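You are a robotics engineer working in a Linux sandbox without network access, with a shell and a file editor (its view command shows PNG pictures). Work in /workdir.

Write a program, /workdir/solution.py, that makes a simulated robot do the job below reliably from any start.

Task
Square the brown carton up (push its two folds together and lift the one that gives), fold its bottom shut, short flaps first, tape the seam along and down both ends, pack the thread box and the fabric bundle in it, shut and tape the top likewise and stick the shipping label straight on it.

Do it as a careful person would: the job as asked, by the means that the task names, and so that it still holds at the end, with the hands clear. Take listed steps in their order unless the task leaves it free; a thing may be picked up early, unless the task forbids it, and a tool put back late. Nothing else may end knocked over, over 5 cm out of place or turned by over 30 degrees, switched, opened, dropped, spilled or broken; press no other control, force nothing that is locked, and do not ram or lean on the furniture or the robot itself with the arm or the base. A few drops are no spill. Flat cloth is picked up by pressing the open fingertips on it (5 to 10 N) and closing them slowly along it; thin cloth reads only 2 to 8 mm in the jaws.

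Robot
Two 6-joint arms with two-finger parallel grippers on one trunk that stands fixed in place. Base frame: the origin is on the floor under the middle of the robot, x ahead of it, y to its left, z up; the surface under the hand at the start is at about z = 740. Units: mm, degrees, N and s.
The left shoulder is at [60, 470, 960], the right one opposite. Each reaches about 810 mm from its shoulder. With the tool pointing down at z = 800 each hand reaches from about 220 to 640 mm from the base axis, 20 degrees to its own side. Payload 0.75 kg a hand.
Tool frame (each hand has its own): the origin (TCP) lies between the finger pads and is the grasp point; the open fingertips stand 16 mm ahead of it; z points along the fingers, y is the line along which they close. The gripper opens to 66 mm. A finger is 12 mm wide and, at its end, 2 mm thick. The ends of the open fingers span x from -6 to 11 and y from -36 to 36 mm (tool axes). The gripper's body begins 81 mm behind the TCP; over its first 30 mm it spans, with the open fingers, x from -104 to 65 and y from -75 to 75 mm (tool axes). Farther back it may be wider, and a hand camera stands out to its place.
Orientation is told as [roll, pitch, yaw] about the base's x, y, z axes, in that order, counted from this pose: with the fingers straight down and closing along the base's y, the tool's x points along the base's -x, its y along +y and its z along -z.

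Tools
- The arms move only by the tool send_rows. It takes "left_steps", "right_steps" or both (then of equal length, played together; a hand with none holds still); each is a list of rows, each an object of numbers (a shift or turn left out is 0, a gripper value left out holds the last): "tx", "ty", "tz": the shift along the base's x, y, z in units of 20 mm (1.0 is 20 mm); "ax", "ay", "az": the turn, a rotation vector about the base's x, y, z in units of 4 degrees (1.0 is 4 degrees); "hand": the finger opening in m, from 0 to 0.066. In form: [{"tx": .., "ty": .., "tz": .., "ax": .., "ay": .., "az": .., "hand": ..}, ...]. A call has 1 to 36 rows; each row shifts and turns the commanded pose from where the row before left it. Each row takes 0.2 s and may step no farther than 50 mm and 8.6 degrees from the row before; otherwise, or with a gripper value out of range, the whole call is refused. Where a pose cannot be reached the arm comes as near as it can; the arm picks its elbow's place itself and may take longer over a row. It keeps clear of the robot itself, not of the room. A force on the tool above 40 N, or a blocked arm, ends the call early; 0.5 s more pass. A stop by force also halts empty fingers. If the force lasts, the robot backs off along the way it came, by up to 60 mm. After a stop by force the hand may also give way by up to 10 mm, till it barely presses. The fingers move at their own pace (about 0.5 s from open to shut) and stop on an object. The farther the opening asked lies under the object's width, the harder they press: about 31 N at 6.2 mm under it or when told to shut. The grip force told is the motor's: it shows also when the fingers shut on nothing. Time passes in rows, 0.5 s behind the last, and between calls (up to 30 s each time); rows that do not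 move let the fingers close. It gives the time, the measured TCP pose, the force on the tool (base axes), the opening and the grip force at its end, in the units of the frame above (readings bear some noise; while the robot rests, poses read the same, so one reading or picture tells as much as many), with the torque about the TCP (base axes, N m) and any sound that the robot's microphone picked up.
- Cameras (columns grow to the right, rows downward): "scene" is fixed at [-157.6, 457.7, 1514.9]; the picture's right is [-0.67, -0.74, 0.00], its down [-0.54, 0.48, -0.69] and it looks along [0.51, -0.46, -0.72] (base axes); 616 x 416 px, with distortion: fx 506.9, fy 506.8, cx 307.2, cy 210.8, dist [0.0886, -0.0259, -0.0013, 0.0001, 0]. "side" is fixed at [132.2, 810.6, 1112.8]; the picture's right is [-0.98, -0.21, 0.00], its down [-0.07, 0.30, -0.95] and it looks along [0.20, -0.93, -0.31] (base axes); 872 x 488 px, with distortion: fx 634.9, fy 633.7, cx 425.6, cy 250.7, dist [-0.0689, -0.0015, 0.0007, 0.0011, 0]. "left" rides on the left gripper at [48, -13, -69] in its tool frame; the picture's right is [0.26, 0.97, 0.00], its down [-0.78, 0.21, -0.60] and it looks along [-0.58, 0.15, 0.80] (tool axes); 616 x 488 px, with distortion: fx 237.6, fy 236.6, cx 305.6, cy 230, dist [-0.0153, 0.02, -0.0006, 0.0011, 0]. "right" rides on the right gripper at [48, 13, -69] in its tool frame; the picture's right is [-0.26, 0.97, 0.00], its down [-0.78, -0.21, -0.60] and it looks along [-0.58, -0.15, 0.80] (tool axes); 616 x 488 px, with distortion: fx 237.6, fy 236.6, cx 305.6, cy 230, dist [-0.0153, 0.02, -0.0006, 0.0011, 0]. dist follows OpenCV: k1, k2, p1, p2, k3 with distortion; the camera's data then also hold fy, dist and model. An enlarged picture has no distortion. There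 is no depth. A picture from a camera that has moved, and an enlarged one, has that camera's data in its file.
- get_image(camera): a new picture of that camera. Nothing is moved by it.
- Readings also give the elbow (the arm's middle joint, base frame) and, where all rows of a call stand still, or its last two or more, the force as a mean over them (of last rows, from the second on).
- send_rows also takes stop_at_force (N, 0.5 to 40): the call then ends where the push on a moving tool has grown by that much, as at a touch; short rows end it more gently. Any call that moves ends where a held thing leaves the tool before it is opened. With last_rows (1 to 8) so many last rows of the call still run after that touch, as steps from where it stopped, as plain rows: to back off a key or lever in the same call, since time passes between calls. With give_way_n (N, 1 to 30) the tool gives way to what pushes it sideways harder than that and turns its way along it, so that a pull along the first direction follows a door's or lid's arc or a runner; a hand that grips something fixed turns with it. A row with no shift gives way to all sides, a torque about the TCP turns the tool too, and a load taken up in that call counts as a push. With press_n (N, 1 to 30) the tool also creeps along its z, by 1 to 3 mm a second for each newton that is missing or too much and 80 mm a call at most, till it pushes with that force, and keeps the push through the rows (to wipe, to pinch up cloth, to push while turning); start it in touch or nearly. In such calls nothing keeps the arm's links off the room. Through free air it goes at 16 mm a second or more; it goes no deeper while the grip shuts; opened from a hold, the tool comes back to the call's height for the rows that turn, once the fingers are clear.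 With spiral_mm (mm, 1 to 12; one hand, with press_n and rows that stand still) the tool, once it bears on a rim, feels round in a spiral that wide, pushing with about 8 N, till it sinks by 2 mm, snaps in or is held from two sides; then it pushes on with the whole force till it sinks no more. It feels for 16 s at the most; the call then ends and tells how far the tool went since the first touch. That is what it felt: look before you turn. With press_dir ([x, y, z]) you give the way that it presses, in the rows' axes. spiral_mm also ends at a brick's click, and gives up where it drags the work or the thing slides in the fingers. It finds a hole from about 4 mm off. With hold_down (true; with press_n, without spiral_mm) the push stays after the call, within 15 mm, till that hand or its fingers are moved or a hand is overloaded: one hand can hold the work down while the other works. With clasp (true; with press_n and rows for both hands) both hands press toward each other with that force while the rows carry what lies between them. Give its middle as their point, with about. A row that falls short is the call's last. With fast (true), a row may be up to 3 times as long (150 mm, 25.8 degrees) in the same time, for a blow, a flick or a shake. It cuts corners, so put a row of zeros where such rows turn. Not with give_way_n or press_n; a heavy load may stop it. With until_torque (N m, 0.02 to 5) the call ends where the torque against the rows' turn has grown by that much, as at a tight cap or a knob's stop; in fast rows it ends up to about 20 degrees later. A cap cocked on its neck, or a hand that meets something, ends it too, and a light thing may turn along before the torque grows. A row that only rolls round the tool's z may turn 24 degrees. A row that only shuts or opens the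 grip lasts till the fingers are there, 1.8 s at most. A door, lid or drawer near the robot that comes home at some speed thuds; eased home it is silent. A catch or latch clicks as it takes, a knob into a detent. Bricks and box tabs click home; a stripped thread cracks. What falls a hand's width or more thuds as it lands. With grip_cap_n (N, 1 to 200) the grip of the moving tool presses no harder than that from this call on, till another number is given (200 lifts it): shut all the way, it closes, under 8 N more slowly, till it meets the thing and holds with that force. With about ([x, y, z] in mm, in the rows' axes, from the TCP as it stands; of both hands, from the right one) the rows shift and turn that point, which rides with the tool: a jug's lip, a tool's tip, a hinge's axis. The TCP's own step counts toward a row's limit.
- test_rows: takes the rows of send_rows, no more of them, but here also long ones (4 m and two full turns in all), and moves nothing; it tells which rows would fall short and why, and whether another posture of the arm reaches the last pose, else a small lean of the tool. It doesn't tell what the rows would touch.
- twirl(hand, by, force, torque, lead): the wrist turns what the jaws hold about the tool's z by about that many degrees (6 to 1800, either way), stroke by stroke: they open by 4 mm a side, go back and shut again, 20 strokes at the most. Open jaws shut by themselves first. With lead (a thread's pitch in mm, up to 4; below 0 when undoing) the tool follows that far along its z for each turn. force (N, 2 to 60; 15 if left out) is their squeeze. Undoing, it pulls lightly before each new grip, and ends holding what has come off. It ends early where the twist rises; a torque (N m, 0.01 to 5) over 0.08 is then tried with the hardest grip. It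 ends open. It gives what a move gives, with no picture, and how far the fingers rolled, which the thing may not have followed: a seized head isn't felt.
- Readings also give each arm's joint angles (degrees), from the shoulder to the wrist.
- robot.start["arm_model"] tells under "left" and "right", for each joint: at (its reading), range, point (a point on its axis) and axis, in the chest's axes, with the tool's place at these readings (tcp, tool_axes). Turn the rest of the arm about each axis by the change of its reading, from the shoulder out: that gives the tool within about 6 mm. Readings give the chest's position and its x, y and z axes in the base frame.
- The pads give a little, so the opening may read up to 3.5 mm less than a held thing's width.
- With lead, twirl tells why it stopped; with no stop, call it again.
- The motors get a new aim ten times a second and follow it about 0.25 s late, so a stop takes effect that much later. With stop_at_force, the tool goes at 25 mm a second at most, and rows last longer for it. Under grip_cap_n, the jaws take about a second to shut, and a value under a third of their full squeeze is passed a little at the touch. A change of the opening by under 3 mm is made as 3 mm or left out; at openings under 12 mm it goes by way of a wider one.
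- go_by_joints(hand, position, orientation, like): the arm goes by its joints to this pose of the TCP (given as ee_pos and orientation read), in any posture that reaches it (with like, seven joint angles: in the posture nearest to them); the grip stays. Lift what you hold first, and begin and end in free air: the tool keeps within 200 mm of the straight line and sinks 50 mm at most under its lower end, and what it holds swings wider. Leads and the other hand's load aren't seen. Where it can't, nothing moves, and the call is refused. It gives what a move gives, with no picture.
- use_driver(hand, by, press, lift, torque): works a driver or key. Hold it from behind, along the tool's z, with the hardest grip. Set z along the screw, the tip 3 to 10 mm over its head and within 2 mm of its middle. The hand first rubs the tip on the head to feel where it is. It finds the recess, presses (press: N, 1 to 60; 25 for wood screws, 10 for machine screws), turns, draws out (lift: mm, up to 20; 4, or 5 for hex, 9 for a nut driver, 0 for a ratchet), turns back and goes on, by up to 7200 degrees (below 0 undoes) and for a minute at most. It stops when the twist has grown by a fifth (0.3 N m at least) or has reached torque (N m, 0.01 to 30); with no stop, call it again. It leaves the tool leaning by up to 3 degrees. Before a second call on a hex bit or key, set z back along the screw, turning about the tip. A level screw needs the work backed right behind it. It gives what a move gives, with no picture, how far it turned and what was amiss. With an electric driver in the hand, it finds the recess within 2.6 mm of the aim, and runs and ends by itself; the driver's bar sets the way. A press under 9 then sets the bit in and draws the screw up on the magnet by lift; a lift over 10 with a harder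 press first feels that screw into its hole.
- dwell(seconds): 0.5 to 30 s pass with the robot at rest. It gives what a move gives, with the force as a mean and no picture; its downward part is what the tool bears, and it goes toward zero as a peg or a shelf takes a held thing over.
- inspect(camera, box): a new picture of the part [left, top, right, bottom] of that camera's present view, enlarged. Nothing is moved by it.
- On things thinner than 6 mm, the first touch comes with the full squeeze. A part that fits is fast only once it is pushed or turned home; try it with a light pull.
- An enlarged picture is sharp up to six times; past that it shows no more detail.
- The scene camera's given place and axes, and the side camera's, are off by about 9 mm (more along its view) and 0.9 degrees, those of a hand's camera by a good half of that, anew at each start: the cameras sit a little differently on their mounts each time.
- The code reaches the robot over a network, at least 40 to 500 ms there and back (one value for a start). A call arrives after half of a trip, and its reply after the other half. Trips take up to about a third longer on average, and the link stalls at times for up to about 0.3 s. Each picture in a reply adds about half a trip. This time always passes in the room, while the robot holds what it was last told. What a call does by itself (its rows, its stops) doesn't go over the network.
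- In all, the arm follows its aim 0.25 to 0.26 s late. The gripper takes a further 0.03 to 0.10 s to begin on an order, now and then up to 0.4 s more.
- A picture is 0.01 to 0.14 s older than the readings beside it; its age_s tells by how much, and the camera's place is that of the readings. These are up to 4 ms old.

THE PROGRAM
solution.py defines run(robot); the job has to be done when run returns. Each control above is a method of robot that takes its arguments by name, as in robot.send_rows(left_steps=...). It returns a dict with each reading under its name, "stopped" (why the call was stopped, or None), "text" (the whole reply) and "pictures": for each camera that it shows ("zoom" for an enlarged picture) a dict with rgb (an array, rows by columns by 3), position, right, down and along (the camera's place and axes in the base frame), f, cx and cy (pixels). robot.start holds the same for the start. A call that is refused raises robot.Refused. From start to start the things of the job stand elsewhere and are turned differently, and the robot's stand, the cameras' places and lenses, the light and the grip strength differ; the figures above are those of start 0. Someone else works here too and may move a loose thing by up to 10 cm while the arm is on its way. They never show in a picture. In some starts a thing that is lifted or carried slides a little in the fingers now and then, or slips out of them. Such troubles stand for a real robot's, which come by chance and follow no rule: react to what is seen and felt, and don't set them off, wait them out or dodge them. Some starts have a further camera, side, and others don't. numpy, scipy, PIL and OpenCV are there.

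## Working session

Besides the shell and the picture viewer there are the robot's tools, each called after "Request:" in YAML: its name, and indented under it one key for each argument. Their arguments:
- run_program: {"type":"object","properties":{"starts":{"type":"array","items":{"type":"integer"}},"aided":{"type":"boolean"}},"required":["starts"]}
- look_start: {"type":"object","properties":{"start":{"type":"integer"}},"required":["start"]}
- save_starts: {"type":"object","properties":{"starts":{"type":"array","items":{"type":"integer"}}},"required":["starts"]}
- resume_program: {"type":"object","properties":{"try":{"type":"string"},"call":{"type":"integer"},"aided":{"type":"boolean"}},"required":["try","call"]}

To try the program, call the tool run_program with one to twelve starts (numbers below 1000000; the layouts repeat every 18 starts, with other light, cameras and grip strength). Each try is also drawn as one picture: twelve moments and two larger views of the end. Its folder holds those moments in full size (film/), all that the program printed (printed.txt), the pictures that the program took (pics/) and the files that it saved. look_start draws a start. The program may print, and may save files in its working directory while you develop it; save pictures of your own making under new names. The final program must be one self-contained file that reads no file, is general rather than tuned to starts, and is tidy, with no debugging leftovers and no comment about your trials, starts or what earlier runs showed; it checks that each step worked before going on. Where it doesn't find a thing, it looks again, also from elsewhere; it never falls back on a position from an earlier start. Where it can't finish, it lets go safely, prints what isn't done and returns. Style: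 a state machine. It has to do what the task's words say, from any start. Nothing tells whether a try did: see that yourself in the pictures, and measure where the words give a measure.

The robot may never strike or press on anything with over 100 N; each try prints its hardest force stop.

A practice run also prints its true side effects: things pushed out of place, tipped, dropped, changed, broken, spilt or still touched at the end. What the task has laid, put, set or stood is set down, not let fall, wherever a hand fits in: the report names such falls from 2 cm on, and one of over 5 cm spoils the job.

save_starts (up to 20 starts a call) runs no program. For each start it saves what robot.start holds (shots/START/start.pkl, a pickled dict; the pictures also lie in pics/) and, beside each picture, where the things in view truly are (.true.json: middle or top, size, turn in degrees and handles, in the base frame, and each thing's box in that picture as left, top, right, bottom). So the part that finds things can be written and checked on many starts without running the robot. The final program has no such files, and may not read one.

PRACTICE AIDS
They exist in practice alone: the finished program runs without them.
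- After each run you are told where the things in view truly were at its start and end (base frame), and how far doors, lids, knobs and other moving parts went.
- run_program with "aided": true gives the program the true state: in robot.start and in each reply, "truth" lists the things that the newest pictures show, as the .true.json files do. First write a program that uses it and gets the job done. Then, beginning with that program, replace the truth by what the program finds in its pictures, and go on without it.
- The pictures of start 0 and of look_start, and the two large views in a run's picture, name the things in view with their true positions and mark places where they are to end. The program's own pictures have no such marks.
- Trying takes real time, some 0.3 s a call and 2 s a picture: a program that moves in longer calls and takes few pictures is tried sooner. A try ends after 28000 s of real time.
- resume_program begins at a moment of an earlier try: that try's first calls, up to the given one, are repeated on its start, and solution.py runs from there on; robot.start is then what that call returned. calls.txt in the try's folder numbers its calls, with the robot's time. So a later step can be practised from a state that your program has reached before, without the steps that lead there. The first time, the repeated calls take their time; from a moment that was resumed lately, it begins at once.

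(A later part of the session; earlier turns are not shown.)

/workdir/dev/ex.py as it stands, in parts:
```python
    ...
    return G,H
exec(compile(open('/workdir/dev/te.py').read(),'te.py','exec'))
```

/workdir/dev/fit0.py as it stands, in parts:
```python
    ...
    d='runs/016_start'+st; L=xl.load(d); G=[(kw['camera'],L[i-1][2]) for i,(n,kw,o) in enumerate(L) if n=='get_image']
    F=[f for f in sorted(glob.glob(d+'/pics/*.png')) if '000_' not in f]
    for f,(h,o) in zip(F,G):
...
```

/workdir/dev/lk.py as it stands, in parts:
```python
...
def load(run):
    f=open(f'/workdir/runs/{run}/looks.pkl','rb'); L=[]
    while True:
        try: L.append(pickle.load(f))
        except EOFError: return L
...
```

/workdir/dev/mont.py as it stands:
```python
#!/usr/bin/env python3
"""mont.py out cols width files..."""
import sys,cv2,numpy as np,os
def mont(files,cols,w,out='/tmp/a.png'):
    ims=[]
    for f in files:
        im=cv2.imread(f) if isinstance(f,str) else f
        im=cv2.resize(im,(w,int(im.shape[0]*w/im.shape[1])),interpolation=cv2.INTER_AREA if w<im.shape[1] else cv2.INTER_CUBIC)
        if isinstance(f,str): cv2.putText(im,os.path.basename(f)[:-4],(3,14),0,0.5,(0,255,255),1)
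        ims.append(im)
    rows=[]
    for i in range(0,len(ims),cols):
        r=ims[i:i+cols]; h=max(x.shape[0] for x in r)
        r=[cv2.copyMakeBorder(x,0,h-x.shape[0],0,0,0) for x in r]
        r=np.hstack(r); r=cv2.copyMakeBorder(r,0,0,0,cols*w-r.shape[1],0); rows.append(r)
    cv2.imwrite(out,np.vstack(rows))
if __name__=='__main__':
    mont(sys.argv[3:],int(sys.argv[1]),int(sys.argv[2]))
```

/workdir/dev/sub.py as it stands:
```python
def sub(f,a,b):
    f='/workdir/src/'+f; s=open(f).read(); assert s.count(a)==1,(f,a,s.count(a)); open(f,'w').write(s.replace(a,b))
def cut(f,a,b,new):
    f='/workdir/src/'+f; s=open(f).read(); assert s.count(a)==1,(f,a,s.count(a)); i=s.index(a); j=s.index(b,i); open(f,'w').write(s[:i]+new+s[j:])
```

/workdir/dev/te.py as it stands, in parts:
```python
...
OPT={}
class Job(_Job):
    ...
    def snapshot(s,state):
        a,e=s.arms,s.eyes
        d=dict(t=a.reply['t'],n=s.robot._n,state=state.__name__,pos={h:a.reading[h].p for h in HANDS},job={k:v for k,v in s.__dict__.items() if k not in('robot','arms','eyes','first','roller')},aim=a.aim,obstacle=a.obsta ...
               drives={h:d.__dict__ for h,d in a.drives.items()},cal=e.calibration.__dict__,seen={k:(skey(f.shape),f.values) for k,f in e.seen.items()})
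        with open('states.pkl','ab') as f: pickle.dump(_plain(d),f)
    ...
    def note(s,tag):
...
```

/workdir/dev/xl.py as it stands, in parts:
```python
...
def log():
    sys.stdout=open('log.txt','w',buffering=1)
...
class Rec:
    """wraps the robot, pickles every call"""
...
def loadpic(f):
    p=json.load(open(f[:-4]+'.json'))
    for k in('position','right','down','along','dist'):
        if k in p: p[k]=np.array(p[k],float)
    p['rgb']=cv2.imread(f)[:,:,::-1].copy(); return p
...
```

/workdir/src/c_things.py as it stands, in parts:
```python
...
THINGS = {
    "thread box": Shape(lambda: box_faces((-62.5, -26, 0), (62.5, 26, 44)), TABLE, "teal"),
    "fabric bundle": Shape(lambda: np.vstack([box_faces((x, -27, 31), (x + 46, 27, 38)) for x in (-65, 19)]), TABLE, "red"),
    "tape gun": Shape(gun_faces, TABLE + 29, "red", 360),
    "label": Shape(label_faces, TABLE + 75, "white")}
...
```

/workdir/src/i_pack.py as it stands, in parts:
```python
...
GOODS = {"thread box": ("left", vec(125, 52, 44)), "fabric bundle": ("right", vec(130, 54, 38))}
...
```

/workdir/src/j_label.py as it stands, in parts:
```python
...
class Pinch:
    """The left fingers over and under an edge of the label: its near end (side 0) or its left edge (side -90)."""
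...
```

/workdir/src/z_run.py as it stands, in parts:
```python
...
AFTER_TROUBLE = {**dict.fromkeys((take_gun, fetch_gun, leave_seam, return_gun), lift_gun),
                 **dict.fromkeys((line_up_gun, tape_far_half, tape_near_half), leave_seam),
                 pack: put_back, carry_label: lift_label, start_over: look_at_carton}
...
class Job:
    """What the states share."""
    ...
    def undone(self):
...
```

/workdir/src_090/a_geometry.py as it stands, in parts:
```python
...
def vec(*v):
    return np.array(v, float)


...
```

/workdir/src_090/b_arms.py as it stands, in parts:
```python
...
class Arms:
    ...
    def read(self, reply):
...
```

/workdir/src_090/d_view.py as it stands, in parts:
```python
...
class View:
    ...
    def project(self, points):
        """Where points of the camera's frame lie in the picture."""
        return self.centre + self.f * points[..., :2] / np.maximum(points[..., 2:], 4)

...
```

```bash
cd /workdir && sed -n 60,140p dev/xl.py && cat > solution.py <<'EOF'
exec(open('/workdir/dev/ex.py').read())
def run(robot):
    log(); robot=Rec(robot)
    Job.restore=lambda s,r:None
    OPT.update(shots=('pregrasp','pinched','drawn','label over','label laid','pressed','out'))
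    job=Job(robot)
    job.stances,job.end,job.sealed,job.packed=("top",),"top",{"bottom","top"},set(GOODS)
    job.splayed={"bottom","top"}
    job.strip_sounded_right={"bottom":True,"top":True}
    job.pinch=Pinch(0,0,1)
    job.eyes.seen["label"]=type('F',(),dict(shape=THINGS["label"],values=vec(485,263,34),views=[],cameras=[]))()
    state=look_at_carton; n=0
    try:
        while state and n<14:
            n+=1; job.note(state)
            try: state=state(job)
            except (Trouble, robot.Refused, ValueError) as t:
                print(state.__name__,t); job.note('trouble'); state=AFTER_TROUBLE.get(state,start_over)
        print(job.undone())
    except Exception: print(traceback.format_exc()[-1200:])
EOF
cat src/g_shut.py
```

```text
        k1,k2,p1,p2,k3=pic['dist']; r2=u*u+v*v; g=1+k1*r2+k2*r2*r2+k3*r2**3
        u,v=u*g+2*p1*u*v+p2*(r2+2*u*u), v*g+p1*(r2+2*v*v)+2*p2*u*v
    return np.c_[pic['f']*u+pic['cx'],pic.get('fy',pic['f'])*v+pic['cy']]
def zoom(robot,cam,P,size):
    pic=robot.start['pictures'].get(cam) if cam in('scene','side') else None
    pic=pic or robot.get_image(camera=cam)['pictures'][cam]
    c=project(pic,P)[0]; s=size*pic['f']/((np.array(P)-pic['position'])@pic['along'])
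    H,W=pic['rgb'].shape[:2]; sx=s*W/H
    return robot.inspect(camera=cam,box=[int(max(0,c[0]-sx/2)),int(max(0,c[1]-s/2)),int(min(W,c[0]+sx/2)),int(min(H,c[1]+s/2))])
import sys
def log():
    sys.stdout=open('log.txt','w',buffering=1)
def tip2tcp(tip,R): return np.array(tip,float)-16*R[:,2]
def brief(o,tag=''):
    s=tag
    for t in o.get('truth',[]):
        n=t['name']
        if n=='brown carton': s+=f" C{t['centre']} yaw{t['yaw']} tilt{t['tilt']}"
        elif n.startswith('brown carton') and 'now' in t: s+=' '+''.join(w[0] for w in n.split()[2:])+('K' if 'back' in n else '')+f"={t['now']:.0f}"
    print(s)
import pickle
class Rec:
    """wraps the robot, pickles every call"""
    def __init__(s,r):
        s._r=r; s.start=r.start; s.Refused=r.Refused; s._f=open('calls.pkl','wb'); s._n=0
        s._put('start',{},r.start)
    def _put(s,name,kw,o):
        c={k:v for k,v in o.items() if k!='pictures'}
        c['pictures']={k:{a:b for a,b in p.items() if a!='rgb'} for k,p in o.get('pictures',{}).items()}
        pickle.dump((name,kw,c),s._f); s._f.flush()
    def __getattr__(s,name):
        def f(**kw):
            o=getattr(s._r,name)(**kw); s._n+=1; s._put(name,kw,o)
            w=[str(o.get('stopped'))[:90]]*bool(o.get('stopped'))+[k[:12]+str(v)[:80] for k,v in o.items() if 'out of reach' in k or 'sound' in k or 'heard' in k]
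            if w: print('  !!',s._n,w)
            return o
        return f
def load(d):
    out=[]; f=open(d+'/calls.pkl','rb')
    while True:
        try: out.append(pickle.load(f))
        except EOFError: return out
def _show(s,tag=''):
    o=s.last; t=f"{tag}#{getattr(s.r,'_n','')}"
    for h in('left','right'):
        p=np.array(o[h+'_ee_pos'])
        t+=f" {h[0]} {np.round(p).astype(int)} e{np.round(p-s.cmd[h][0]).astype(int)} F{np.round(o[h+'_ft_force']).astype(int)} g{o[h+'_grip_width']:.0f}"
    print(' '.join(t.split()),o['stopped'] or '',[ (k,v) for k,v in o.items() if 'reach' in k or 'sound' in k or 'heard' in k] or '')
X.show=_show
def _rel(s,left=None,right=None,n=None,step=10,**kw):
    """relative move: (shift, rotvec deg, hand)"""
    t={}
    for h,v in(('left',left),('right',right)):
        if v is None: continue
        v=(tuple(v)+(None,None))[:3]
        t[h]=(s.cmd[h][0]+np.array(v[0] if v[0] is not None else [0,0,0.]), rv(v[1])@s.cmd[h][1] if v[1] is not None else None, v[2])
    return s.move(**t,n=n,step=step,**kw)
X.rel=_rel
def _sync(s,h=None):
    for k in([h] if h else('left','right')): s.cmd[k]=list(s.pose(k))
X.sync=_sync
def loadpic(f):
    p=json.load(open(f[:-4]+'.json'))
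    for k in('position','right','down','along','dist'):
        if k in p: p[k]=np.array(p[k],float)
    p['rgb']=cv2.imread(f)[:,:,::-1].copy(); return p
def rectify(pic,o,ex,ey,xr,yr,res=0.4,grid=20):
    xs=np.arange(xr[0],xr[1],res); ys=np.arange(yr[1],yr[0],-res)
    Xg,Yg=np.meshgrid(xs,ys); P=np.array(o)+Xg[...,None]*np.array(ex)+Yg[...,None]*np.array(ey)
    uv=project(pic,P.reshape(-1,3)).reshape(Xg.shape+(2,)).astype(np.float32)
    im=cv2.remap(pic['rgb'][:,:,::-1].copy(),uv[...,0],uv[...,1],cv2.INTER_CUBIC)
    if grid:
        ov=im.copy()
        for v in range(int(np.ceil(xr[0]/grid)*grid),int(xr[1]),grid):
            c=int((v-xr[0])/res); cv2.line(ov,(c,0),(c,im.shape[0]),(255,255,0),1); cv2.putText(im,str(v),(c+1,10),0,0.35,(0,255,255),1)
        for v in range(int(np.ceil(yr[0]/grid)*grid),int(yr[1]),grid):
            c=int((yr[1]-v)/res); cv2.line(ov,(0,c),(im.shape[1],c),(255,255,0),1); cv2.putText(im,str(v),(1,c-1),0,0.35,(0,255,255),1)
        im=cv2.addWeighted(im,0.75,ov,0.25,0)
    return im
# ---------------------------------------------------------------- shutting an end

def work_place(height):
    """Where the standing carton is in easy reach of both hands and of the tape gun."""
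    return flat_pose(*((396, -50) if height > TABLE + HEIGHT + FLAP / 2 else (418, -42)), -23, height)


def astray(box, distance, angle):
    """Whether the carton stands farther than that from the work place."""
    return max(box.gap(work_place(box.p[2])) / vec(distance, angle)) > 1


def next_when_standing(job):
    """The state that follows for a standing carton, by how far its upper end is shut."""
    long, short = [job.flaps[h] for h in HANDS], [job.flaps["near"], job.flaps["far"]]
    if job.gun_home:
        return fetch_gun
    along = job.eyes.seam_taped() if job.end in job.strip_sounded_right else 0
    if job.end not in job.sealed and along > 0.9 and job.strip_sounded_right[job.end] and job.eyes.ends_taped():
        job.sealed.add(job.end)
    if job.end in job.sealed:
        return turn_over if job.end == "bottom" else next_when_sealed(job)
    if along > 0.25 or min(long) > 38:
        return hold_shut if in_gun_reach(job.box) else shift_carton
    if max(long) > 22:
        return fold_long_flaps
    if job.end not in job.splayed or max(long) > -4 or astray(job.box, 40, 13):
        return place_carton
    if job.end == "top" and still_to_pack(job):
        return pack
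    return fold_long_flaps if min(short) > 62 else fold_short_flaps


def long_flap_pinch(hand, angle):
    """A hand's hold on the upper edge of the long flap on its side."""
    x, tilt = {"left": (-35, 35), "right": (20, 0)}[hand]
    upright = Pose((x, SIDE[hand] * (HALF[1] + CARD / 2), 57), axes((sin(tilt), 0, -cos(tilt)), x=-EX))
    return flap(hand, angle) @ flap(hand, 0).inv() @ upright


def place_carton(job):
    """Carries the open carton to the work place by its long flaps and bends them out of the way."""
    arms = job.arms
    splay = {"left": -10, "right": -14}
    holds = {h: long_flap_pinch(h, min(splay[h], job.flaps[h])) for h in HANDS}

    def astride(hand):
        return job.box @ Pose(long_flap_pinch(hand, job.flaps[hand]).p, holds[hand].R)

    box = job.approach("carton", lambda: {h: astride(h).shifted(65 * EZ) for h in HANDS})
    job.must(arms.move({h: [astride(h), box @ holds[h]] for h in HANDS}, step=10), "met something at the long flaps")
    arms.grip(dict.fromkeys(HANDS, 0), rows=5)
    job.note("pinched")
    job.must(min(arms.opening.values()) > 1, "missed a long flap")
    goal = work_place(box.p[2])
    way = [box.toward(goal, s).shifted(12 * EZ) for s in np.linspace(0, 1, 8)] + [goal.shifted(-3 * EZ)]
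    job.must(arms.move({h: [p @ holds[h] for p in way] for h in HANDS}, step=14, spin=4), "could not carry the carton")
    job.note("carried")

    def bent(share):
        return {h: goal.shifted(-5 * EZ) @ long_flap_pinch(h, splay[h] + share * out) for h, out in (("left", -40), ("right", -56))}

    job.must(arms.move({h: [bent(s)[h] for s in np.linspace(0, 1, 11)] for h in HANDS}), "could not bend the flaps out")
    job.robot.dwell(seconds=1.5)
    job.note("bent")
    arms.move({h: [bent(s)[h] for s in (0.8, 0.6, 0.4, 0.3)] for h in HANDS})
    arms.grip(dict.fromkeys(HANDS, 50))
    arms.shift({h: -50 * arms.at[h].R[:, 2] + 20 * EZ for h in HANDS})
    job.splayed.add(job.end)
    return look_at_carton


def short_flap_push(hand, angle):
    """Shut fingers on the outer face of a short flap: the left hand's on the near one, the right's on the far."""
    back = np.interp(angle, (105, 135), (0.34, 0.12))
    name, across, lean, roll = {"left": ("near", 5, (back, 0.09), 30), "right": ("far", 30, (-0.1, 0.53), -115)}[hand]
    spot = flap(name, angle)((0, CARD, 60)) + across * EY
    return tool(spot, axes((*lean, -1), x=rz(roll) @ EX), (2, 0, TIP))


def fold_short_flaps(job):
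    """Bends both short flaps well past level, so that they stay nearly shut by themselves."""
    arms = job.arms
    first = {"left": job.flaps["near"] - 25, "right": job.flaps["far"] - 25}
    deepest = 138 if job.end == "bottom" else 124
    outside = {h: short_flap_push(h, first[h]) for h in HANDS}
    box = job.approach("carton", lambda: {h: job.box @ outside[h].shifted((0, 40 * SIDE[h], 55)) for h in HANDS}, dict.fromkeys(HANDS, 0))
    job.must(arms.move({h: box @ outside[h] for h in HANDS}, step=14), "met something beside the short flaps")
    arms.move({h: [box @ short_flap_push(h, a) for a in np.linspace(first[h], deepest, 16)] for h in HANDS}, step=11)
    job.robot.dwell(seconds=3)
    job.note("deep")
    arms.move({h: [box @ short_flap_push(h, a) for a in (120, 100, 80, 60)] for h in HANDS}, step=14)
    arms.shift({h: -80 * arms.aim[h].R[:, 2] for h in HANDS})
    return look_at_carton


def right_flap_push(angle, x=55.0):
    """The right hand's shut fingers on the outer face of the right flap."""
    return tool(flap("right", angle)((-x, CARD, 52)), leaning(-EY, 22, -EY))


def astride_seam(angle=90.0):
    """The open left hand with one fingertip on the left flap; once that is shut, the other is on the right one."""
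    return tool(flap("left", angle)((-18, CARD, 60 - angle / 8)), leaning(-EX, 58, EX), (-4, -WIDE / 2, TIP))


def fold_long_flaps(job):
    """The right hand holds the short flaps down until the left flap covers them; then the right flap follows."""
    arms = job.arms
    tilt, covered = (80, 75) if job.end == "bottom" else (61, 63)
    uncovered = job.flaps["left"] < 22

    def between(height, aside=0.0):
        return job.box @ tool((0, 13 - aside, height), leaning(-EY, 22, -EY))

    def edge(angle, back=0.0):
        return job.box @ flap("left", angle) @ Pose((-88 - back, CARD / 2, 52), axes((sin(tilt), 0, -cos(tilt)), x=EZ))

    def outside(height):
        return job.box @ right_flap_push(job.flaps["right"], -25).shifted((0, -50, height))

    box = job.approach("carton", lambda: {"right": between(105, 25) if uncovered else outside(60),
                                          "left": edge(job.flaps["left"], 70).shifted(70 * EZ)})
    first, angles = job.flaps["left"], job.flaps
    job.must(arms.move({"right": between(40) if uncovered else arms.aim["right"], "left": edge(first, 50)}, step=15),
             "met something over the flaps")
    arms.settle(HANDS)
    job.note("above")
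    job.must(arms.move({"right": between(-24) if uncovered else arms.aim["right"], "left": edge(first)}, step=7),
             "could not press the short flaps down")
    arms.grip({"left": 0})
    job.note("down")
    job.must(arms.opening["left"] > 1, "missed the left flap")
    job.must(arms.move({"left": [edge(a).shifted(-5 * EZ) for a in np.linspace(first, 55, 12)]}, step=6), "the left flap jams")
    job.note("B55")
    if uncovered:
        arms.grip({"right": 14}, rows=2)
        job.must(arms.move({"right": [between(20, 20), between(115, 45)]}), "the right hand is caught")
    arms.move({"left": [edge(a).shifted(-6 * EZ) for a in (60, covered)], "right": [outside(75), outside(60)]},
              step=15, grips={"right": 0})
    job.note("B75")
    job.must(arms.move({"right": outside(0)}, step=15), "met something beside the right flap")
    way = [box @ right_flap_push(a, np.interp(a, (55, 85), (-25, 55))).shifted(-2 * EZ) for a in np.linspace(angles["right"], 85, 14)]
    job.must(arms.move({"right": way + [(box @ right_flap_push(90)).pushing(-8 * EZ)]}, step=12), "the right flap jams")
    job.note("A90")
    arms.grip({"left": 20})
    arms.move({"left": edge(covered, 48).shifted(14 * EZ)}, step=10)
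    job.note("left out")
    above = box @ astride_seam(15).shifted(25 * EZ)
    arms.move({"left": [above.shifted(box.R @ (-80, 0, 5)), above]}, step=15, grips={"left": WIDE})
    arms.settle(["left"])
    job.must(arms.move({"left": [box @ astride_seam(a) for a in range(15, 91, 15)]}, step=8), "the left flap jams")
    return hand_over


def hold_shut(job):
    """Puts both hands back on long flaps that have stayed nearly shut."""
    arms = job.arms
    holds = {"left": astride_seam(), "right": right_flap_push(90)}
    box = job.approach("carton", lambda: {h: (job.box @ holds[h]).shifted(75 * EZ) for h in HANDS}, {"right": 0})
    job.must(arms.move({"left": box @ holds["left"], "right": (box @ holds["right"]).pushing(-8 * EZ)}, step=10),
             "could not press the flaps down")
    return hand_over


def carry_carton(job, goal):
    """Takes two opposite corners of the shut carton between the open fingers, and carries it to the goal."""
    arms = job.arms

    def astride(hand, box, gap=0.0, push=0.0):
        side = SIDE[hand]
        corner, outward = side * vec(-HALF[0] - CARD, HALF[1] + CARD, 0), side * unit((-1, 1, 0))
        hold = tool(corner + (gap - WIDE / 2) * outward - 35 * EZ, leaning(side * EY, 20, outward))
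        return (box @ hold).pushing(-push * box.R @ unit(corner))

    box = job.approach("carton", lambda: {h: astride(h, job.box, 25).shifted(85 * EZ) for h in HANDS})
    job.must(arms.move({h: [astride(h, box, 20), astride(h, box), astride(h, box, push=8)] for h in HANDS}, step=10),
             "could not take the carton")
    way = [box.toward(goal, s).shifted(12 * EZ) for s in np.linspace(0, 1, 9)] + [goal.shifted(-3 * EZ)]
    job.must(arms.move({h: [astride(h, pose, push=8) for pose in way] for h in HANDS}, step=10, spin=3), "could not carry the carton")
    job.note("slid")
    arms.move({h: [astride(h, goal), astride(h, goal, 25), astride(h, goal, 25).shifted(70 * EZ)] for h in HANDS}, step=12)


def shift_carton(job):
    """Brings the shut carton back to the work place."""
    carry_carton(job, work_place(job.box.p[2]))
    return look_at_carton


def hand_over(job):
    """Leaves the left hand holding both long flaps shut, and frees the right one."""
    arms, box = job.arms, job.box
    job.must(arms.move({"left": (box @ astride_seam()).pushing(-19 * EZ)}), "could not hold the carton")
    arms.move({"right": box @ right_flap_push(90).shifted((0, -40, 70))})
    job.note("held")
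    job.find_carton(["right"])
    off = job.box.inv()(arms.tip("left")) - astride_seam()((0, 0, TIP))
    job.must((np.abs(off) < (28, 20, 14)).all(), "the left hand is not astride the shut seam")
    job.must(in_gun_reach(job.box), "the carton is out of the tape gun's reach")
    return take_gun
```

Request:
resume_program:
  try: "090_start200"
  call: 507
  aided: true

```text
start 200: the program ran to its end; ended at 1077 s after 0 calls; force stops 0; side effects: none; picture: runs/095_start200/film.png
truly, at the start (base frame, mm): brown carton middle [448.0, 53.0, 742.0], turned -91.0 degrees; thread box middle [337.0, 265.0, 762.0], turned -45.0 degrees; brown carton inside top [404.0, 53.0, 818.0], turned -91.0 degrees; fabric bundle middle [489.0, -447.0, 759.0], turned 2.0 degrees; shipping label middle [485.0, 263.0, 815.0], turned -56.0 degrees; label feeder middle [507.0, 278.0, 777.0], turned -56.0 degrees; brown carton back bottom flap middle [358.0, -96.0, 751.0], turned to 0.0 degrees (shut 90.0, open 0.0); brown carton right bottom flap middle [362.0, -126.0, 744.0], turned to -0.0 degrees (shut 90.0, open 0.0); brown carton back wall middle [447.0, -97.0, 751.0], turned to 178.0 degrees (shut 90.0, open 0.0); brown carton right wall middle [447.0, -127.0, 744.0], turned to 2.0 degrees (shut 90.0, open 0.0); brown carton left wall middle [449.0, 83.0, 748.0], turned to 2.0 degrees (shut 90.0, open 0.0); brown carton left top flap middle [534.0, 82.0, 748.0], turned to 0.0 degrees (shut 90.0, open 0.0); brown carton left bottom flap middle [364.0, 84.0, 748.0], turned to 0.0 degrees (shut 90.0, open 0.0); brown carton front bottom flap middle [360.0, 54.0, 742.0], turned to 0.0 degrees (shut 90.0, open 0.0); brown carton front top flap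 middle [537.0, 52.0, 742.0], turned to 0.0 degrees (shut 90.0, open 0.0); brown carton back top flap middle [536.0, -98.0, 751.0], turned to 0.0 degrees (shut 90.0, open 0.0)
truly, at the end (base frame, mm): brown carton middle [412.0, -117.0, 792.0], turned 164.0 degrees; shipping label middle [428.0, 220.0, 779.0], turned -56.0 degrees; brown carton right top flap middle [369.0, -26.0, 839.0], turned to 90.0 degrees (shut 90.0, open 0.0); brown carton front top flap middle [423.0, -80.0, 843.0], turned to 90.2 degrees (shut 90.0, open 0.0); brown carton back top flap middle [449.0, -7.0, 843.0], turned to 90.3 degrees (shut 90.0, open 0.0); brown carton right wall middle [333.0, -14.0, 792.0], turned to 91.6 degrees (shut 90.0, open 0.0); brown carton left top flap middle [502.0, -61.0, 839.0], turned to 90.0 degrees (shut 90.0, open 0.0); brown carton back wall middle [459.0, 30.0, 792.0], turned to 88.4 degrees (shut 90.0, open 0.0); brown carton front bottom flap middle [423.0, -80.0, 742.0], turned to 90.0 degrees (shut 90.0, open 0.0); brown carton left wall middle [538.0, -73.0, 792.0], turned to 91.6 degrees (shut 90.0, open 0.0)
truly, parts that move: brown carton back bottom flap turns from 90 (shut) to 0 (open) degrees: 0 at the start, 0 to 0 on the way, 0 at the end; brown carton right bottom flap turns from 90 (shut) to 0 (open) degrees: -0 at the start, -0 to -0 on the way, -0 at the end; brown carton back wall turns from 90 (shut) to 0 (open) degrees: 178 at the start, 88.4 to 178 on the way, 88.4 at the end; brown carton right wall turns from 90 (shut) to 0 (open) degrees: 2 at the start, 2 to 91.6 on the way, 91.6 at the end; brown carton left wall turns from 90 (shut) to 0 (open) degrees: 2 at the start, 2 to 91.6 on the way, 91.6 at the end; brown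 carton left top flap turns from 90 (shut) to 0 (open) degrees: 0 at the start, 0 to 90 on the way, 90 at the end; brown carton left bottom flap turns from 90 (shut) to 0 (open) degrees: 0 at the start, 0 to 0 on the way, 0 at the end; brown carton front bottom flap turns from 90 (shut) to 0 (open) degrees: 0 at the start, 0 to 90 on the way, 90 at the end
```

```bash
cd /workdir; ls runs/095_start200; cat runs/095_start200/log.txt runs/095_start200/printed.txt; ls runs/094*; cat runs/094*/printed.txt; tail -3 runs/094*/calls.txt; head -c 600 solution.py
```

```text
calls.pkl
calls.txt
film
film.png
log.txt
printed.txt
solution.py
states.pkl
Traceback (most recent call last):
  File "solution.py", line 15, in run
    n+=1; job.note(state)
          ~~~~~~~~^^^^^^^
  File "te.py", line 103, in note
    s.eyes.state=tag.__name__; s.snapshot(tag)
                               ~~~~~~~~~~^^^^^
  File "te.py", line 89, in snapshot
    with open('states.pkl','ab') as f: pickle.dump(_plain(d),f)
                                       ~~~~~~~~~~~^^^^^^^^^^^^^
_pickle.PicklingError: Can't pickle <class '<run_path>.Pinch'>: import of module '<run_path>' failed

calls.txt
film
film.png
printed.txt
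solution.py
505 1071.1 s send_rows
506 1072.3 s send_rows
507 1076.8 s send_rows
exec(open('/workdir/dev/ex.py').read())
def run(robot):
    log(); robot=Rec(robot)
    Job.restore=lambda s,r:None
    OPT.update(shots=('pregrasp','pinched','drawn','label over','label laid','pressed','out'))
    job=Job(robot)
    job.stances,job.end,job.sealed,job.packed=("top",),"top",{"bottom","top"},set(GOODS)
    job.splayed={"bottom","top"}
    job.strip_sounded_right={"bottom":True,"top":True}
    job.pinch=Pinch(0,0,1)
    job.eyes.seen["label"]=type('F',(),dict(shape=THINGS["label"],values=vec(485,263,34),views=[],cameras=[]))()
    state=look_at_carton; n=0
    try:
        while 
```

```bash
cd /workdir && sed -i 's/    Job.restore=lambda s,r:None/    Job.restore=lambda s,r:None; Job.snapshot=lambda s,x:None/' solution.py && cp solution.py dev/fallen_driver.py && python3 - <<'EOF'
import sys; sys.path.insert(0,'/workdir/dev')
from sub import sub
sub('/workdir/dev/te.py',"if k not in('robot','arms','eyes','first','roller')","if k not in('robot','arms','eyes','first','roller','pinch')")
EOF
```

```text
Traceback (most recent call last):
  File "<stdin>", line 3, in <module>
  File "/workdir/dev/sub.py", line 2, in sub
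    f='/workdir/src/'+f; s=open(f).read(); assert s.count(a)==1,(f,a,s.count(a)); open(f,'w').write(s.replace(a,b))
                           ~~~~^^^
FileNotFoundError: [Errno 2] No such file or directory: '/workdir/src//workdir/dev/te.py'
```

Request:
resume_program:
  try: "090_start200"
  call: 507
  aided: true

```text
start 200: the program ran to its end; ended at 1206 s after 61 calls; force stops 0; side effects: none; picture: runs/096_start200/film.png
truly, at the start (base frame, mm): brown carton middle [448.0, 53.0, 742.0], turned -91.0 degrees; thread box middle [337.0, 265.0, 762.0], turned -45.0 degrees; brown carton inside top [404.0, 53.0, 818.0], turned -91.0 degrees; fabric bundle middle [489.0, -447.0, 759.0], turned 2.0 degrees; shipping label middle [485.0, 263.0, 815.0], turned -56.0 degrees; label feeder middle [507.0, 278.0, 777.0], turned -56.0 degrees; brown carton back bottom flap middle [358.0, -96.0, 751.0], turned to 0.0 degrees (shut 90.0, open 0.0); brown carton right bottom flap middle [362.0, -126.0, 744.0], turned to -0.0 degrees (shut 90.0, open 0.0); brown carton back wall middle [447.0, -97.0, 751.0], turned to 178.0 degrees (shut 90.0, open 0.0); brown carton right wall middle [447.0, -127.0, 744.0], turned to 2.0 degrees (shut 90.0, open 0.0); brown carton left wall middle [449.0, 83.0, 748.0], turned to 2.0 degrees (shut 90.0, open 0.0); brown carton left top flap middle [534.0, 82.0, 748.0], turned to 0.0 degrees (shut 90.0, open 0.0); brown carton left bottom flap middle [364.0, 84.0, 748.0], turned to 0.0 degrees (shut 90.0, open 0.0); brown carton front bottom flap middle [360.0, 54.0, 742.0], turned to 0.0 degrees (shut 90.0, open 0.0); brown carton front top flap middle [537.0, 52.0, 742.0], turned to 0.0 degrees (shut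 90.0, open 0.0); brown carton back top flap middle [536.0, -98.0, 751.0], turned to 0.0 degrees (shut 90.0, open 0.0)
truly, at the end (base frame, mm): brown carton middle [436.0, -110.0, 792.0], turned 170.0 degrees; shipping label middle [455.0, -12.0, 846.0], turned -100.0 degrees; brown carton right top flap middle [384.0, -24.0, 839.0], turned to 90.0 degrees (shut 90.0, open 0.0); brown carton front top flap middle [443.0, -73.0, 843.0], turned to 90.2 degrees (shut 90.0, open 0.0); brown carton back top flap middle [460.0, 3.0, 843.0], turned to 90.3 degrees (shut 90.0, open 0.0); brown carton right wall middle [346.0, -16.0, 792.0], turned to 91.6 degrees (shut 90.0, open 0.0); brown carton left top flap middle [519.0, -46.0, 839.0], turned to 90.0 degrees (shut 90.0, open 0.0); brown carton back wall middle [467.0, 40.0, 792.0], turned to 88.4 degrees (shut 90.0, open 0.0); brown carton front bottom flap middle [443.0, -73.0, 742.0], turned to 90.0 degrees (shut 90.0, open 0.0); brown carton left wall middle [557.0, -53.0, 792.0], turned to 91.6 degrees (shut 90.0, open 0.0)
truly, parts that move: brown carton back bottom flap turns from 90 (shut) to 0 (open) degrees: 0 at the start, 0 to 0 on the way, 0 at the end; brown carton right bottom flap turns from 90 (shut) to 0 (open) degrees: -0 at the start, -0 to -0 on the way, -0 at the end; brown carton back wall turns from 90 (shut) to 0 (open) degrees: 178 at the start, 88.4 to 178 on the way, 88.4 at the end; brown carton right wall turns from 90 (shut) to 0 (open) degrees: 2 at the start, 2 to 91.6 on the way, 91.6 at the end; brown carton left wall turns from 90 (shut) to 0 (open) degrees: 2 at the start, 2 to 91.6 on the way, 91.6 at the end; brown carton left top flap turns from 90 (shut) to 0 (open) degrees: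 0 at the start, 0 to 90 on the way, 90 at the end; brown carton left bottom flap turns from 90 (shut) to 0 (open) degrees: 0 at the start, 0 to 0 on the way, 0 at the end; brown carton front bottom flap turns from 90 (shut) to 0 (open) degrees: 0 at the start, 0 to 90 on the way, 90 at the end
```

```bash
cd /workdir; cat runs/096_start200/log.txt; ls runs/096_start200/pics
```

```text
== look_at_carton # 0 t 1077
   L0 top 438 -44 -20 88 90 86 86 91 f0.98/243 | T 436 -44 -16 92 90 90 90 90
  label None#4 | l tip 278 96 1118 lead -1 0 -1 F -1 0 4 g66 | r tip 284 -130 1120 lead -1 0 0 F -6 -9 -9 g66
== take_label # 4 t 1079
   (no find)
   L2 fallen 427 223 29 44 f0.94/103 | T 428 220 34
== take_fallen_label # 8 t 1091
   L3 fallen 431 222 31 46 f0.57/72 | T 428 220 34
  approached#11 | l tip 382 275 846 lead 0 1 0 F -4 3 7 g26 | r tip 285 -130 1121 lead -2 -1 -1 F -1 -2 -1 g66
  pregrasp#12 | l tip 400 269 789 lead 1 0 0 F -3 2 8 g26 | r tip 285 -130 1121 lead -2 -1 -1 F -2 -3 -1 g66
  pinched#16 | l tip 418 239 788 lead -1 0 1 F 5 0 -12 g0 | r tip 285 -130 1121 lead -2 -1 -1 F -1 -2 -1 g66
  drawn#19 | l tip 395 226 829 lead 0 0 1 F 5 -1 -12 g0 | r tip 285 -130 1121 lead -2 -1 -1 F -1 -2 0 g66
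== lift_label # 21 t 1112
== carry_label # 23 t 1117
   L4 top 440 -49 -19 88 38 -19 39 80 f0.93/144 | T 436 -44 -16 92 90 90 90 90
  label over#29 | l tip 452 -13 922 lead 0 0 -1 F -18 11 1 g0 | r tip 280 -133 1114 lead 0 1 2 F -2 -4 -4 g66
== lay_label # 31 t 1127
  label laid#32 | l tip 457 0 856 lead 0 2 -1 F 0 0 3 g0 | r tip 280 -132 1115 lead 0 0 1 F -1 -2 -2 g66
  pressed#38 | l tip 457 1 852 lead -1 1 3 F -2 1 2 g0 | r tip 444 -21 853 lead 4 -4 -5 F -5 -5 12 g0
  opened#41 | l tip 456 1 864 lead 0 1 -2 F 18 -11 -7 g14 | r tip 444 -21 853 lead 4 -4 -5 F -3 -2 12 g0
  out#42 | l tip 468 35 865 lead 0 0 1 F 17 -10 -6 g14 | r tip 444 -21 853 lead 4 -4 -5 F -2 -2 12 g0
== look_at_carton # 46 t 1153
   L5 top 439 -47 -18 88 89 86 90 91 f0.98/205 | T 436 -44 -16 92 90 90 90 90
  label [-2.5 20.6  0.7]#50 | l tip 280 100 1114 lead 0 1 2 F 5 -8 3 g66 | r tip 280 -131 1117 lead 0 -1 -1 F 5 11 8 g66
== wipe_label # 50 t 1159
  wiped#56 | l tip 371 30 846 lead -2 -1 2 F 0 0 21 g0 | r tip 504 -19 863 lead -1 2 -1 F -1 -2 -6 g0
== look_at_carton # 57 t 1197
   L6 top 456 -38 -13 88 89 87 85 82 f0.98/207 | T 452 -35 -10 92 90 90 90 90
  label [-2.9 21.8  1.4]#61 | l tip 280 101 1116 lead 0 2 1 F -2 7 -3 g65 | r tip 281 -131 1116 lead -1 0 0 F -6 -10 -9 g66
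[]
568_left.json
568_left.png
569_right.json
569_right.png
571_left.json
571_left.png
573_left.json
573_left.png
575_left.json
575_left.png
578_scene.json
578_scene.png
579_zoom.json
579_zoom.png
582_scene.json
582_scene.png
583_zoom.json
583_zoom.png
585_scene.json
585_scene.png
586_zoom.json
586_zoom.png
592_right.json
592_right.png
595_scene.json
595_scene.png
596_zoom.json
596_zoom.png
598_scene.json
598_scene.png
599_zoom.json
599_zoom.png
604_scene.json
604_scene.png
605_zoom.json
605_zoom.png
608_scene.json
608_scene.png
609_zoom.json
609_zoom.png
614_left.json
614_left.png
615_right.json
615_right.png
625_left.json
625_left.png
626_right.json
626_right.png
```

```bash
cd /workdir && python3 dev/mont.py 3 520 runs/096_start200/pics/{579,583,586,596,599,605,609}_zoom.png runs/096_start200/pics/625_left.png runs/096_start200/pics/626_right.png
```

```text
(no output)
```

View /tmp/a.png

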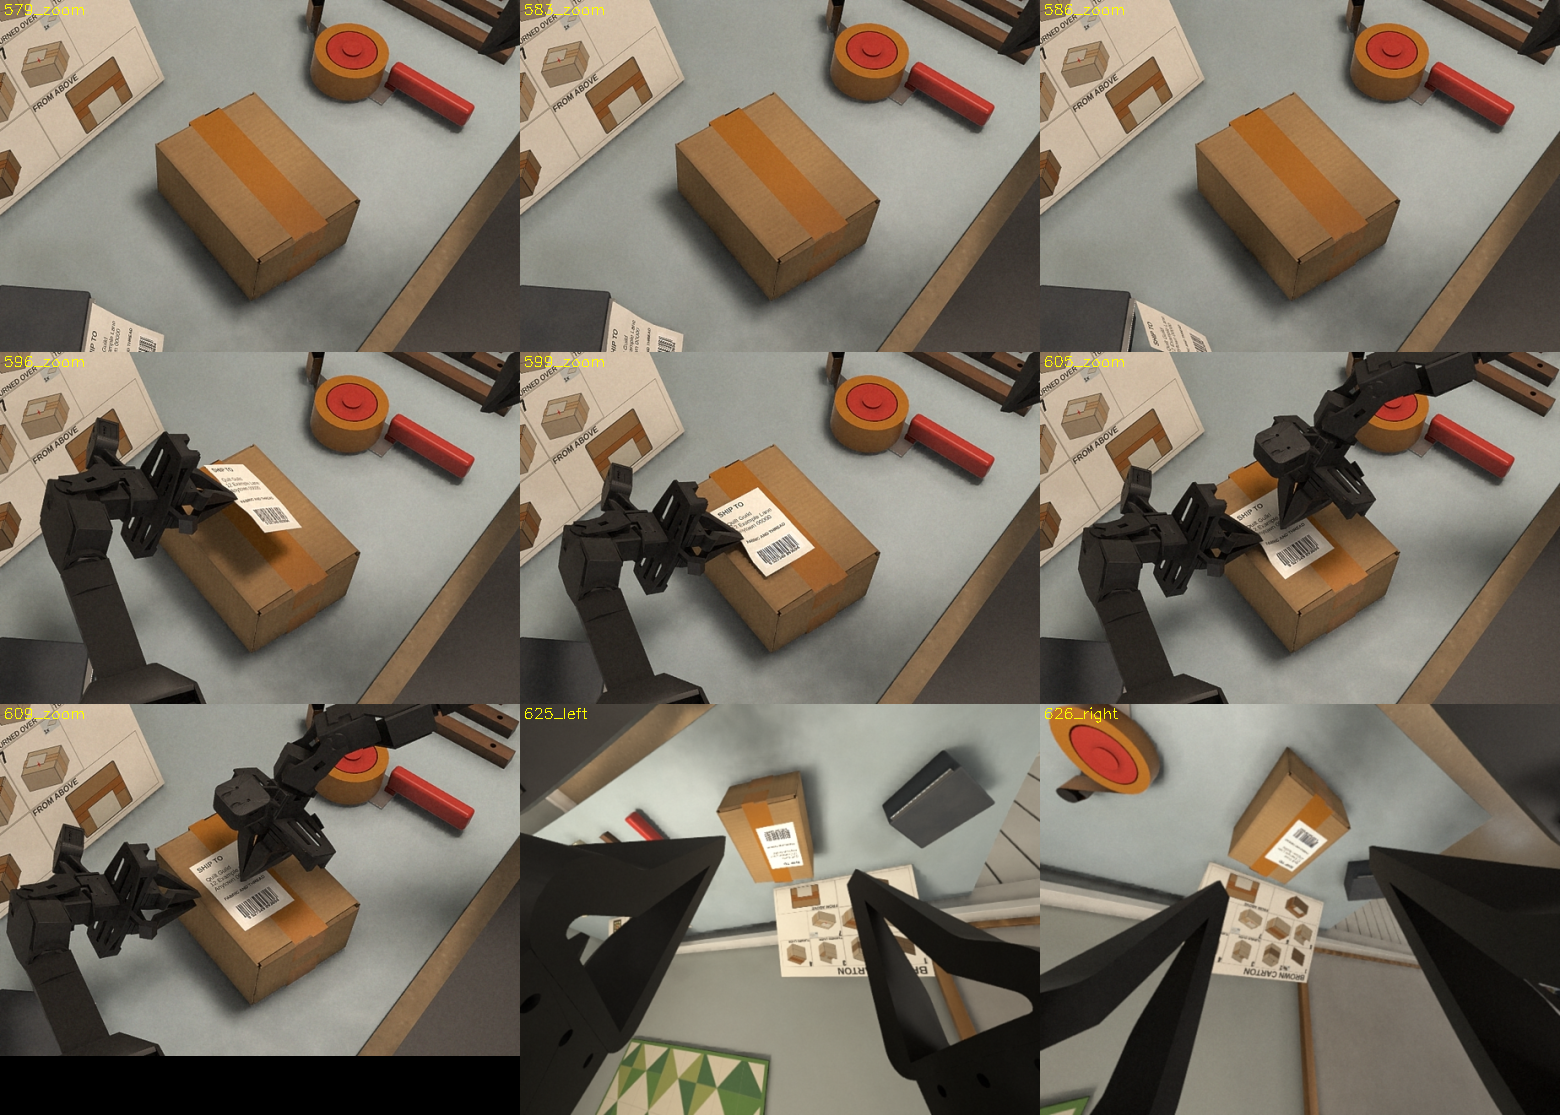

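```bash
cd /workdir && cat dev/fin.py; ls runs/093_start206 runs/093_start206/film; cat runs/093_start206/printed.txt; ls runs/093_start206/pics | tail -30
```

```text
"""fin.py cols w pattern : the carton as seen after each taping and at the end (left cam unless r)"""
exec(open('/workdir/dev/vz.py').read())
ims=[]; which=sys.argv[4] if len(sys.argv)>4 else 'bte'; hand=sys.argv[5] if len(sys.argv)>5 else 'left'
for d in sorted(glob.glob('/workdir/runs/'+sys.argv[3])):
    r=os.path.basename(d); L=load(r); pick=[]
    after=[i for i,e in enumerate(L) if e['tag']=='carton' and i and L[i-1]['state'].startswith('tape_near')]
    for i in after:
        k=L[i]['seen']['carton'][0]
        if k[0] in which: pick.append(i)
    if 'e' in which: pick.append(len(L)-1)
    for i in pick:
        e=L[i]
        if hand not in e['pics']: continue
        v=Replay().views(e,[hand])[0]; k,val=e['seen']['carton']; c=v.project(v.camera.inv()(STANCES[k].pose(val)((0,0,-35)))).astype(int)
        im=cv2.getRectSubPix(v.rgb,(200,160),(float(c[0]),float(c[1]))); im=cv2.resize(im,None,fx=3,fy=3,interpolation=cv2.INTER_CUBIC)
        im=np.clip(im*(200/np.percentile(im,97)),0,255).astype(np.uint8); cv2.putText(im,f'{r} {i} {k}',(5,25),0,0.9,(255,255,0),2); ims.append(im)
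sheet(ims,int(sys.argv[1]),int(sys.argv[2]))
runs/093_start206:
calls.txt
film
film.png
pics
printed.txt
solution.py

runs/093_start206/film:
00_0s.png
01_48s.png
02_88s.png
03_143s.png
04_222s.png
05_323s.png
06_448s.png
07_617s.png
08_814s.png
09_1005s.png
10_1178s.png
11_1331s.png
pack: a thing slipped out of the fingers
pack: missed the thread box
take_gun: a thing slipped out of the fingers
take_gun: a thing slipped out of the fingers
tape_near_half: the tape did not stick to the near end
Done.
652_left.json
652_left.png
655_left.json
655_left.png
673_left.json
673_left.png
675_left.json
675_left.png
687_right.json
687_right.png
711_left.json
711_left.png
712_right.json
712_right.png
715_right.json
715_right.png
718_left.json
718_left.png
722_left.json
722_left.png
732_right.json
732_right.png
744_left.json
744_left.png
745_right.json
745_right.png
756_left.json
756_left.png
757_right.json
757_right.png
```

View /workdir/runs/096_start200/pics/579_zoom.png

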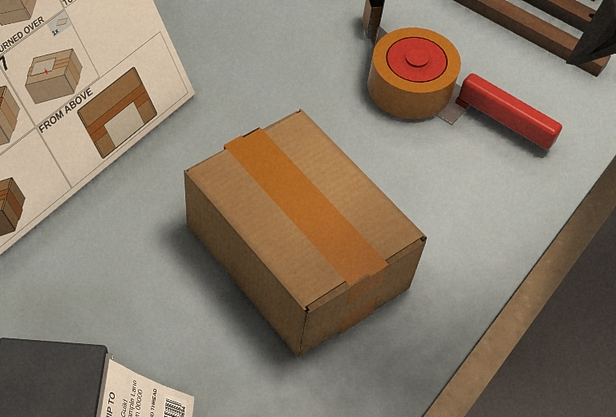

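```bash
cd /workdir && cat > dev/ends.py <<'EOF'
"""ends.py 'glob' : for each unaided try, the near end (last left picture) and the far end (the last far look), enlarged"""
import sys,glob,json,os,re
import numpy as np,cv2
sys.path.insert(0,'/workdir/dev'); from xl import loadpic,project
def crop(f,P,half):
    p=loadpic(f); c=project(p,P)[0]; s=half*p['f']/((np.array(P)-p['position'])@p['along'])
    im=cv2.getRectSubPix(p['rgb'],(int(2*s),int(1.7*s)),(float(c[0]),float(c[1])))
    im=cv2.resize(im,(390,330),interpolation=cv2.INTER_CUBIC)
    im=np.clip(im*(210/np.percentile(im,97)),0,255).astype(np.uint8)
    if p['down'][2]>0: im=np.ascontiguousarray(im[::-1,::-1])
    cv2.putText(im,f.split('/')[-3][4:]+' '+os.path.basename(f)[:-4],(5,20),0,0.6,(255,255,0),2); return im
rows=[]
for d in sorted(sum((glob.glob('/workdir/runs/'+g) for g in sys.argv[1:]),[])):
    fs=sorted(glob.glob(d+'/pics/*.png'),key=lambda f:int(os.path.basename(f).split('_')[0]))
    far=[]
    for f in fs:
        if f.endswith('_right.png'):
            j=json.load(open(f[:-4]+'.json'))
            if j['along'][0]<-0.1 and j['position'][0]>480 and j['position'][1]>-330 and j['position'][2]>940: far.append((f,j))
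    ims=[]
    for f,j in (far[:1]+far[-1:] if far else []):
        a=np.array(j['along']); ims.append(crop(f,np.array(j['position'])+a*260,130))
    left=[f for f in fs if f.endswith('_left.png')]
    while len(ims)<2: ims.append(np.zeros((330,390,3),np.uint8))
    ims.append(crop(left[-1],(425,-40,800),160))
    g=sorted(glob.glob(d+'/film/*.png'))[-1]; im=cv2.imread(g)[:,:,::-1]; ims.append(cv2.resize(im,(390,330)))
    rows.append(np.hstack(ims))
cv2.imwrite('/tmp/a.png',np.vstack(rows)[:,:,::-1])
EOF
python3 dev/ends.py '093_start20[456]'
```

```text
(no output)
```

View /tmp/a.png

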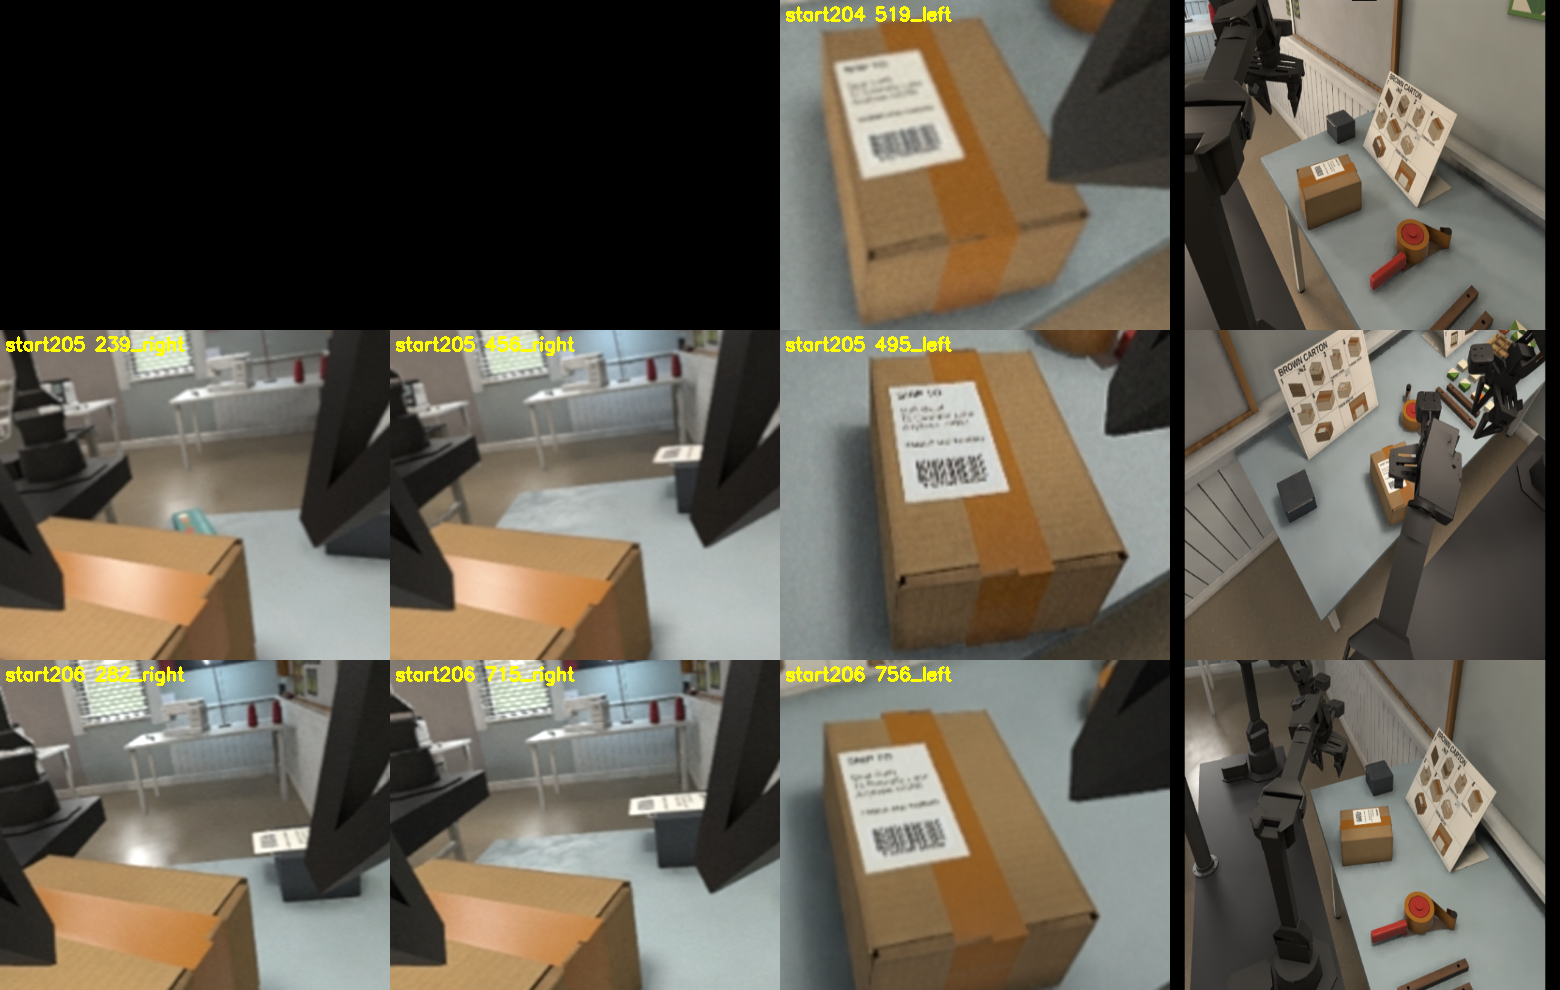

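```bash
cd /workdir && python3 - <<'EOF'
s=open('dev/ends.py').read()
s=s.replace("if j['along'][0]<-0.1 and j['position'][0]>480 and j['position'][1]>-330 and j['position'][2]>940: far.append((f,j))","if j['along'][1]>0.6 and j['position'][0]>480 and j['position'][1]>-380 and 920<j['position'][2]<1030: far.append((f,j))")
s=s.replace("a=np.array(j['along']); ims.append(crop(f,np.array(j['position'])+a*260,130))","ims.append(crop(f,(505,-80,800),115))")
s=s.replace("    g=sorted(glob.glob(d+'/film/*.png'))[-1]; im=cv2.imread(g)[:,:,::-1]; ims.append(cv2.resize(im,(390,330)))\n","")
s=s.replace("cv2.imwrite('/tmp/a.png',np.vstack(rows)[:,:,::-1])","rows+=[0*rows[0]]*(len(rows)%2)\nim=np.vstack([np.hstack(rows[i:i+2]) for i in range(0,len(rows),2)]); cv2.imwrite('/tmp/a.png',cv2.resize(im,None,fx=0.8,fy=0.8,interpolation=cv2.INTER_AREA)[:,:,::-1])")
open('dev/ends.py','w').write(s)
EOF
python3 dev/ends.py '090_start20[23]' '093_start*'
```

```text
(no output)
```

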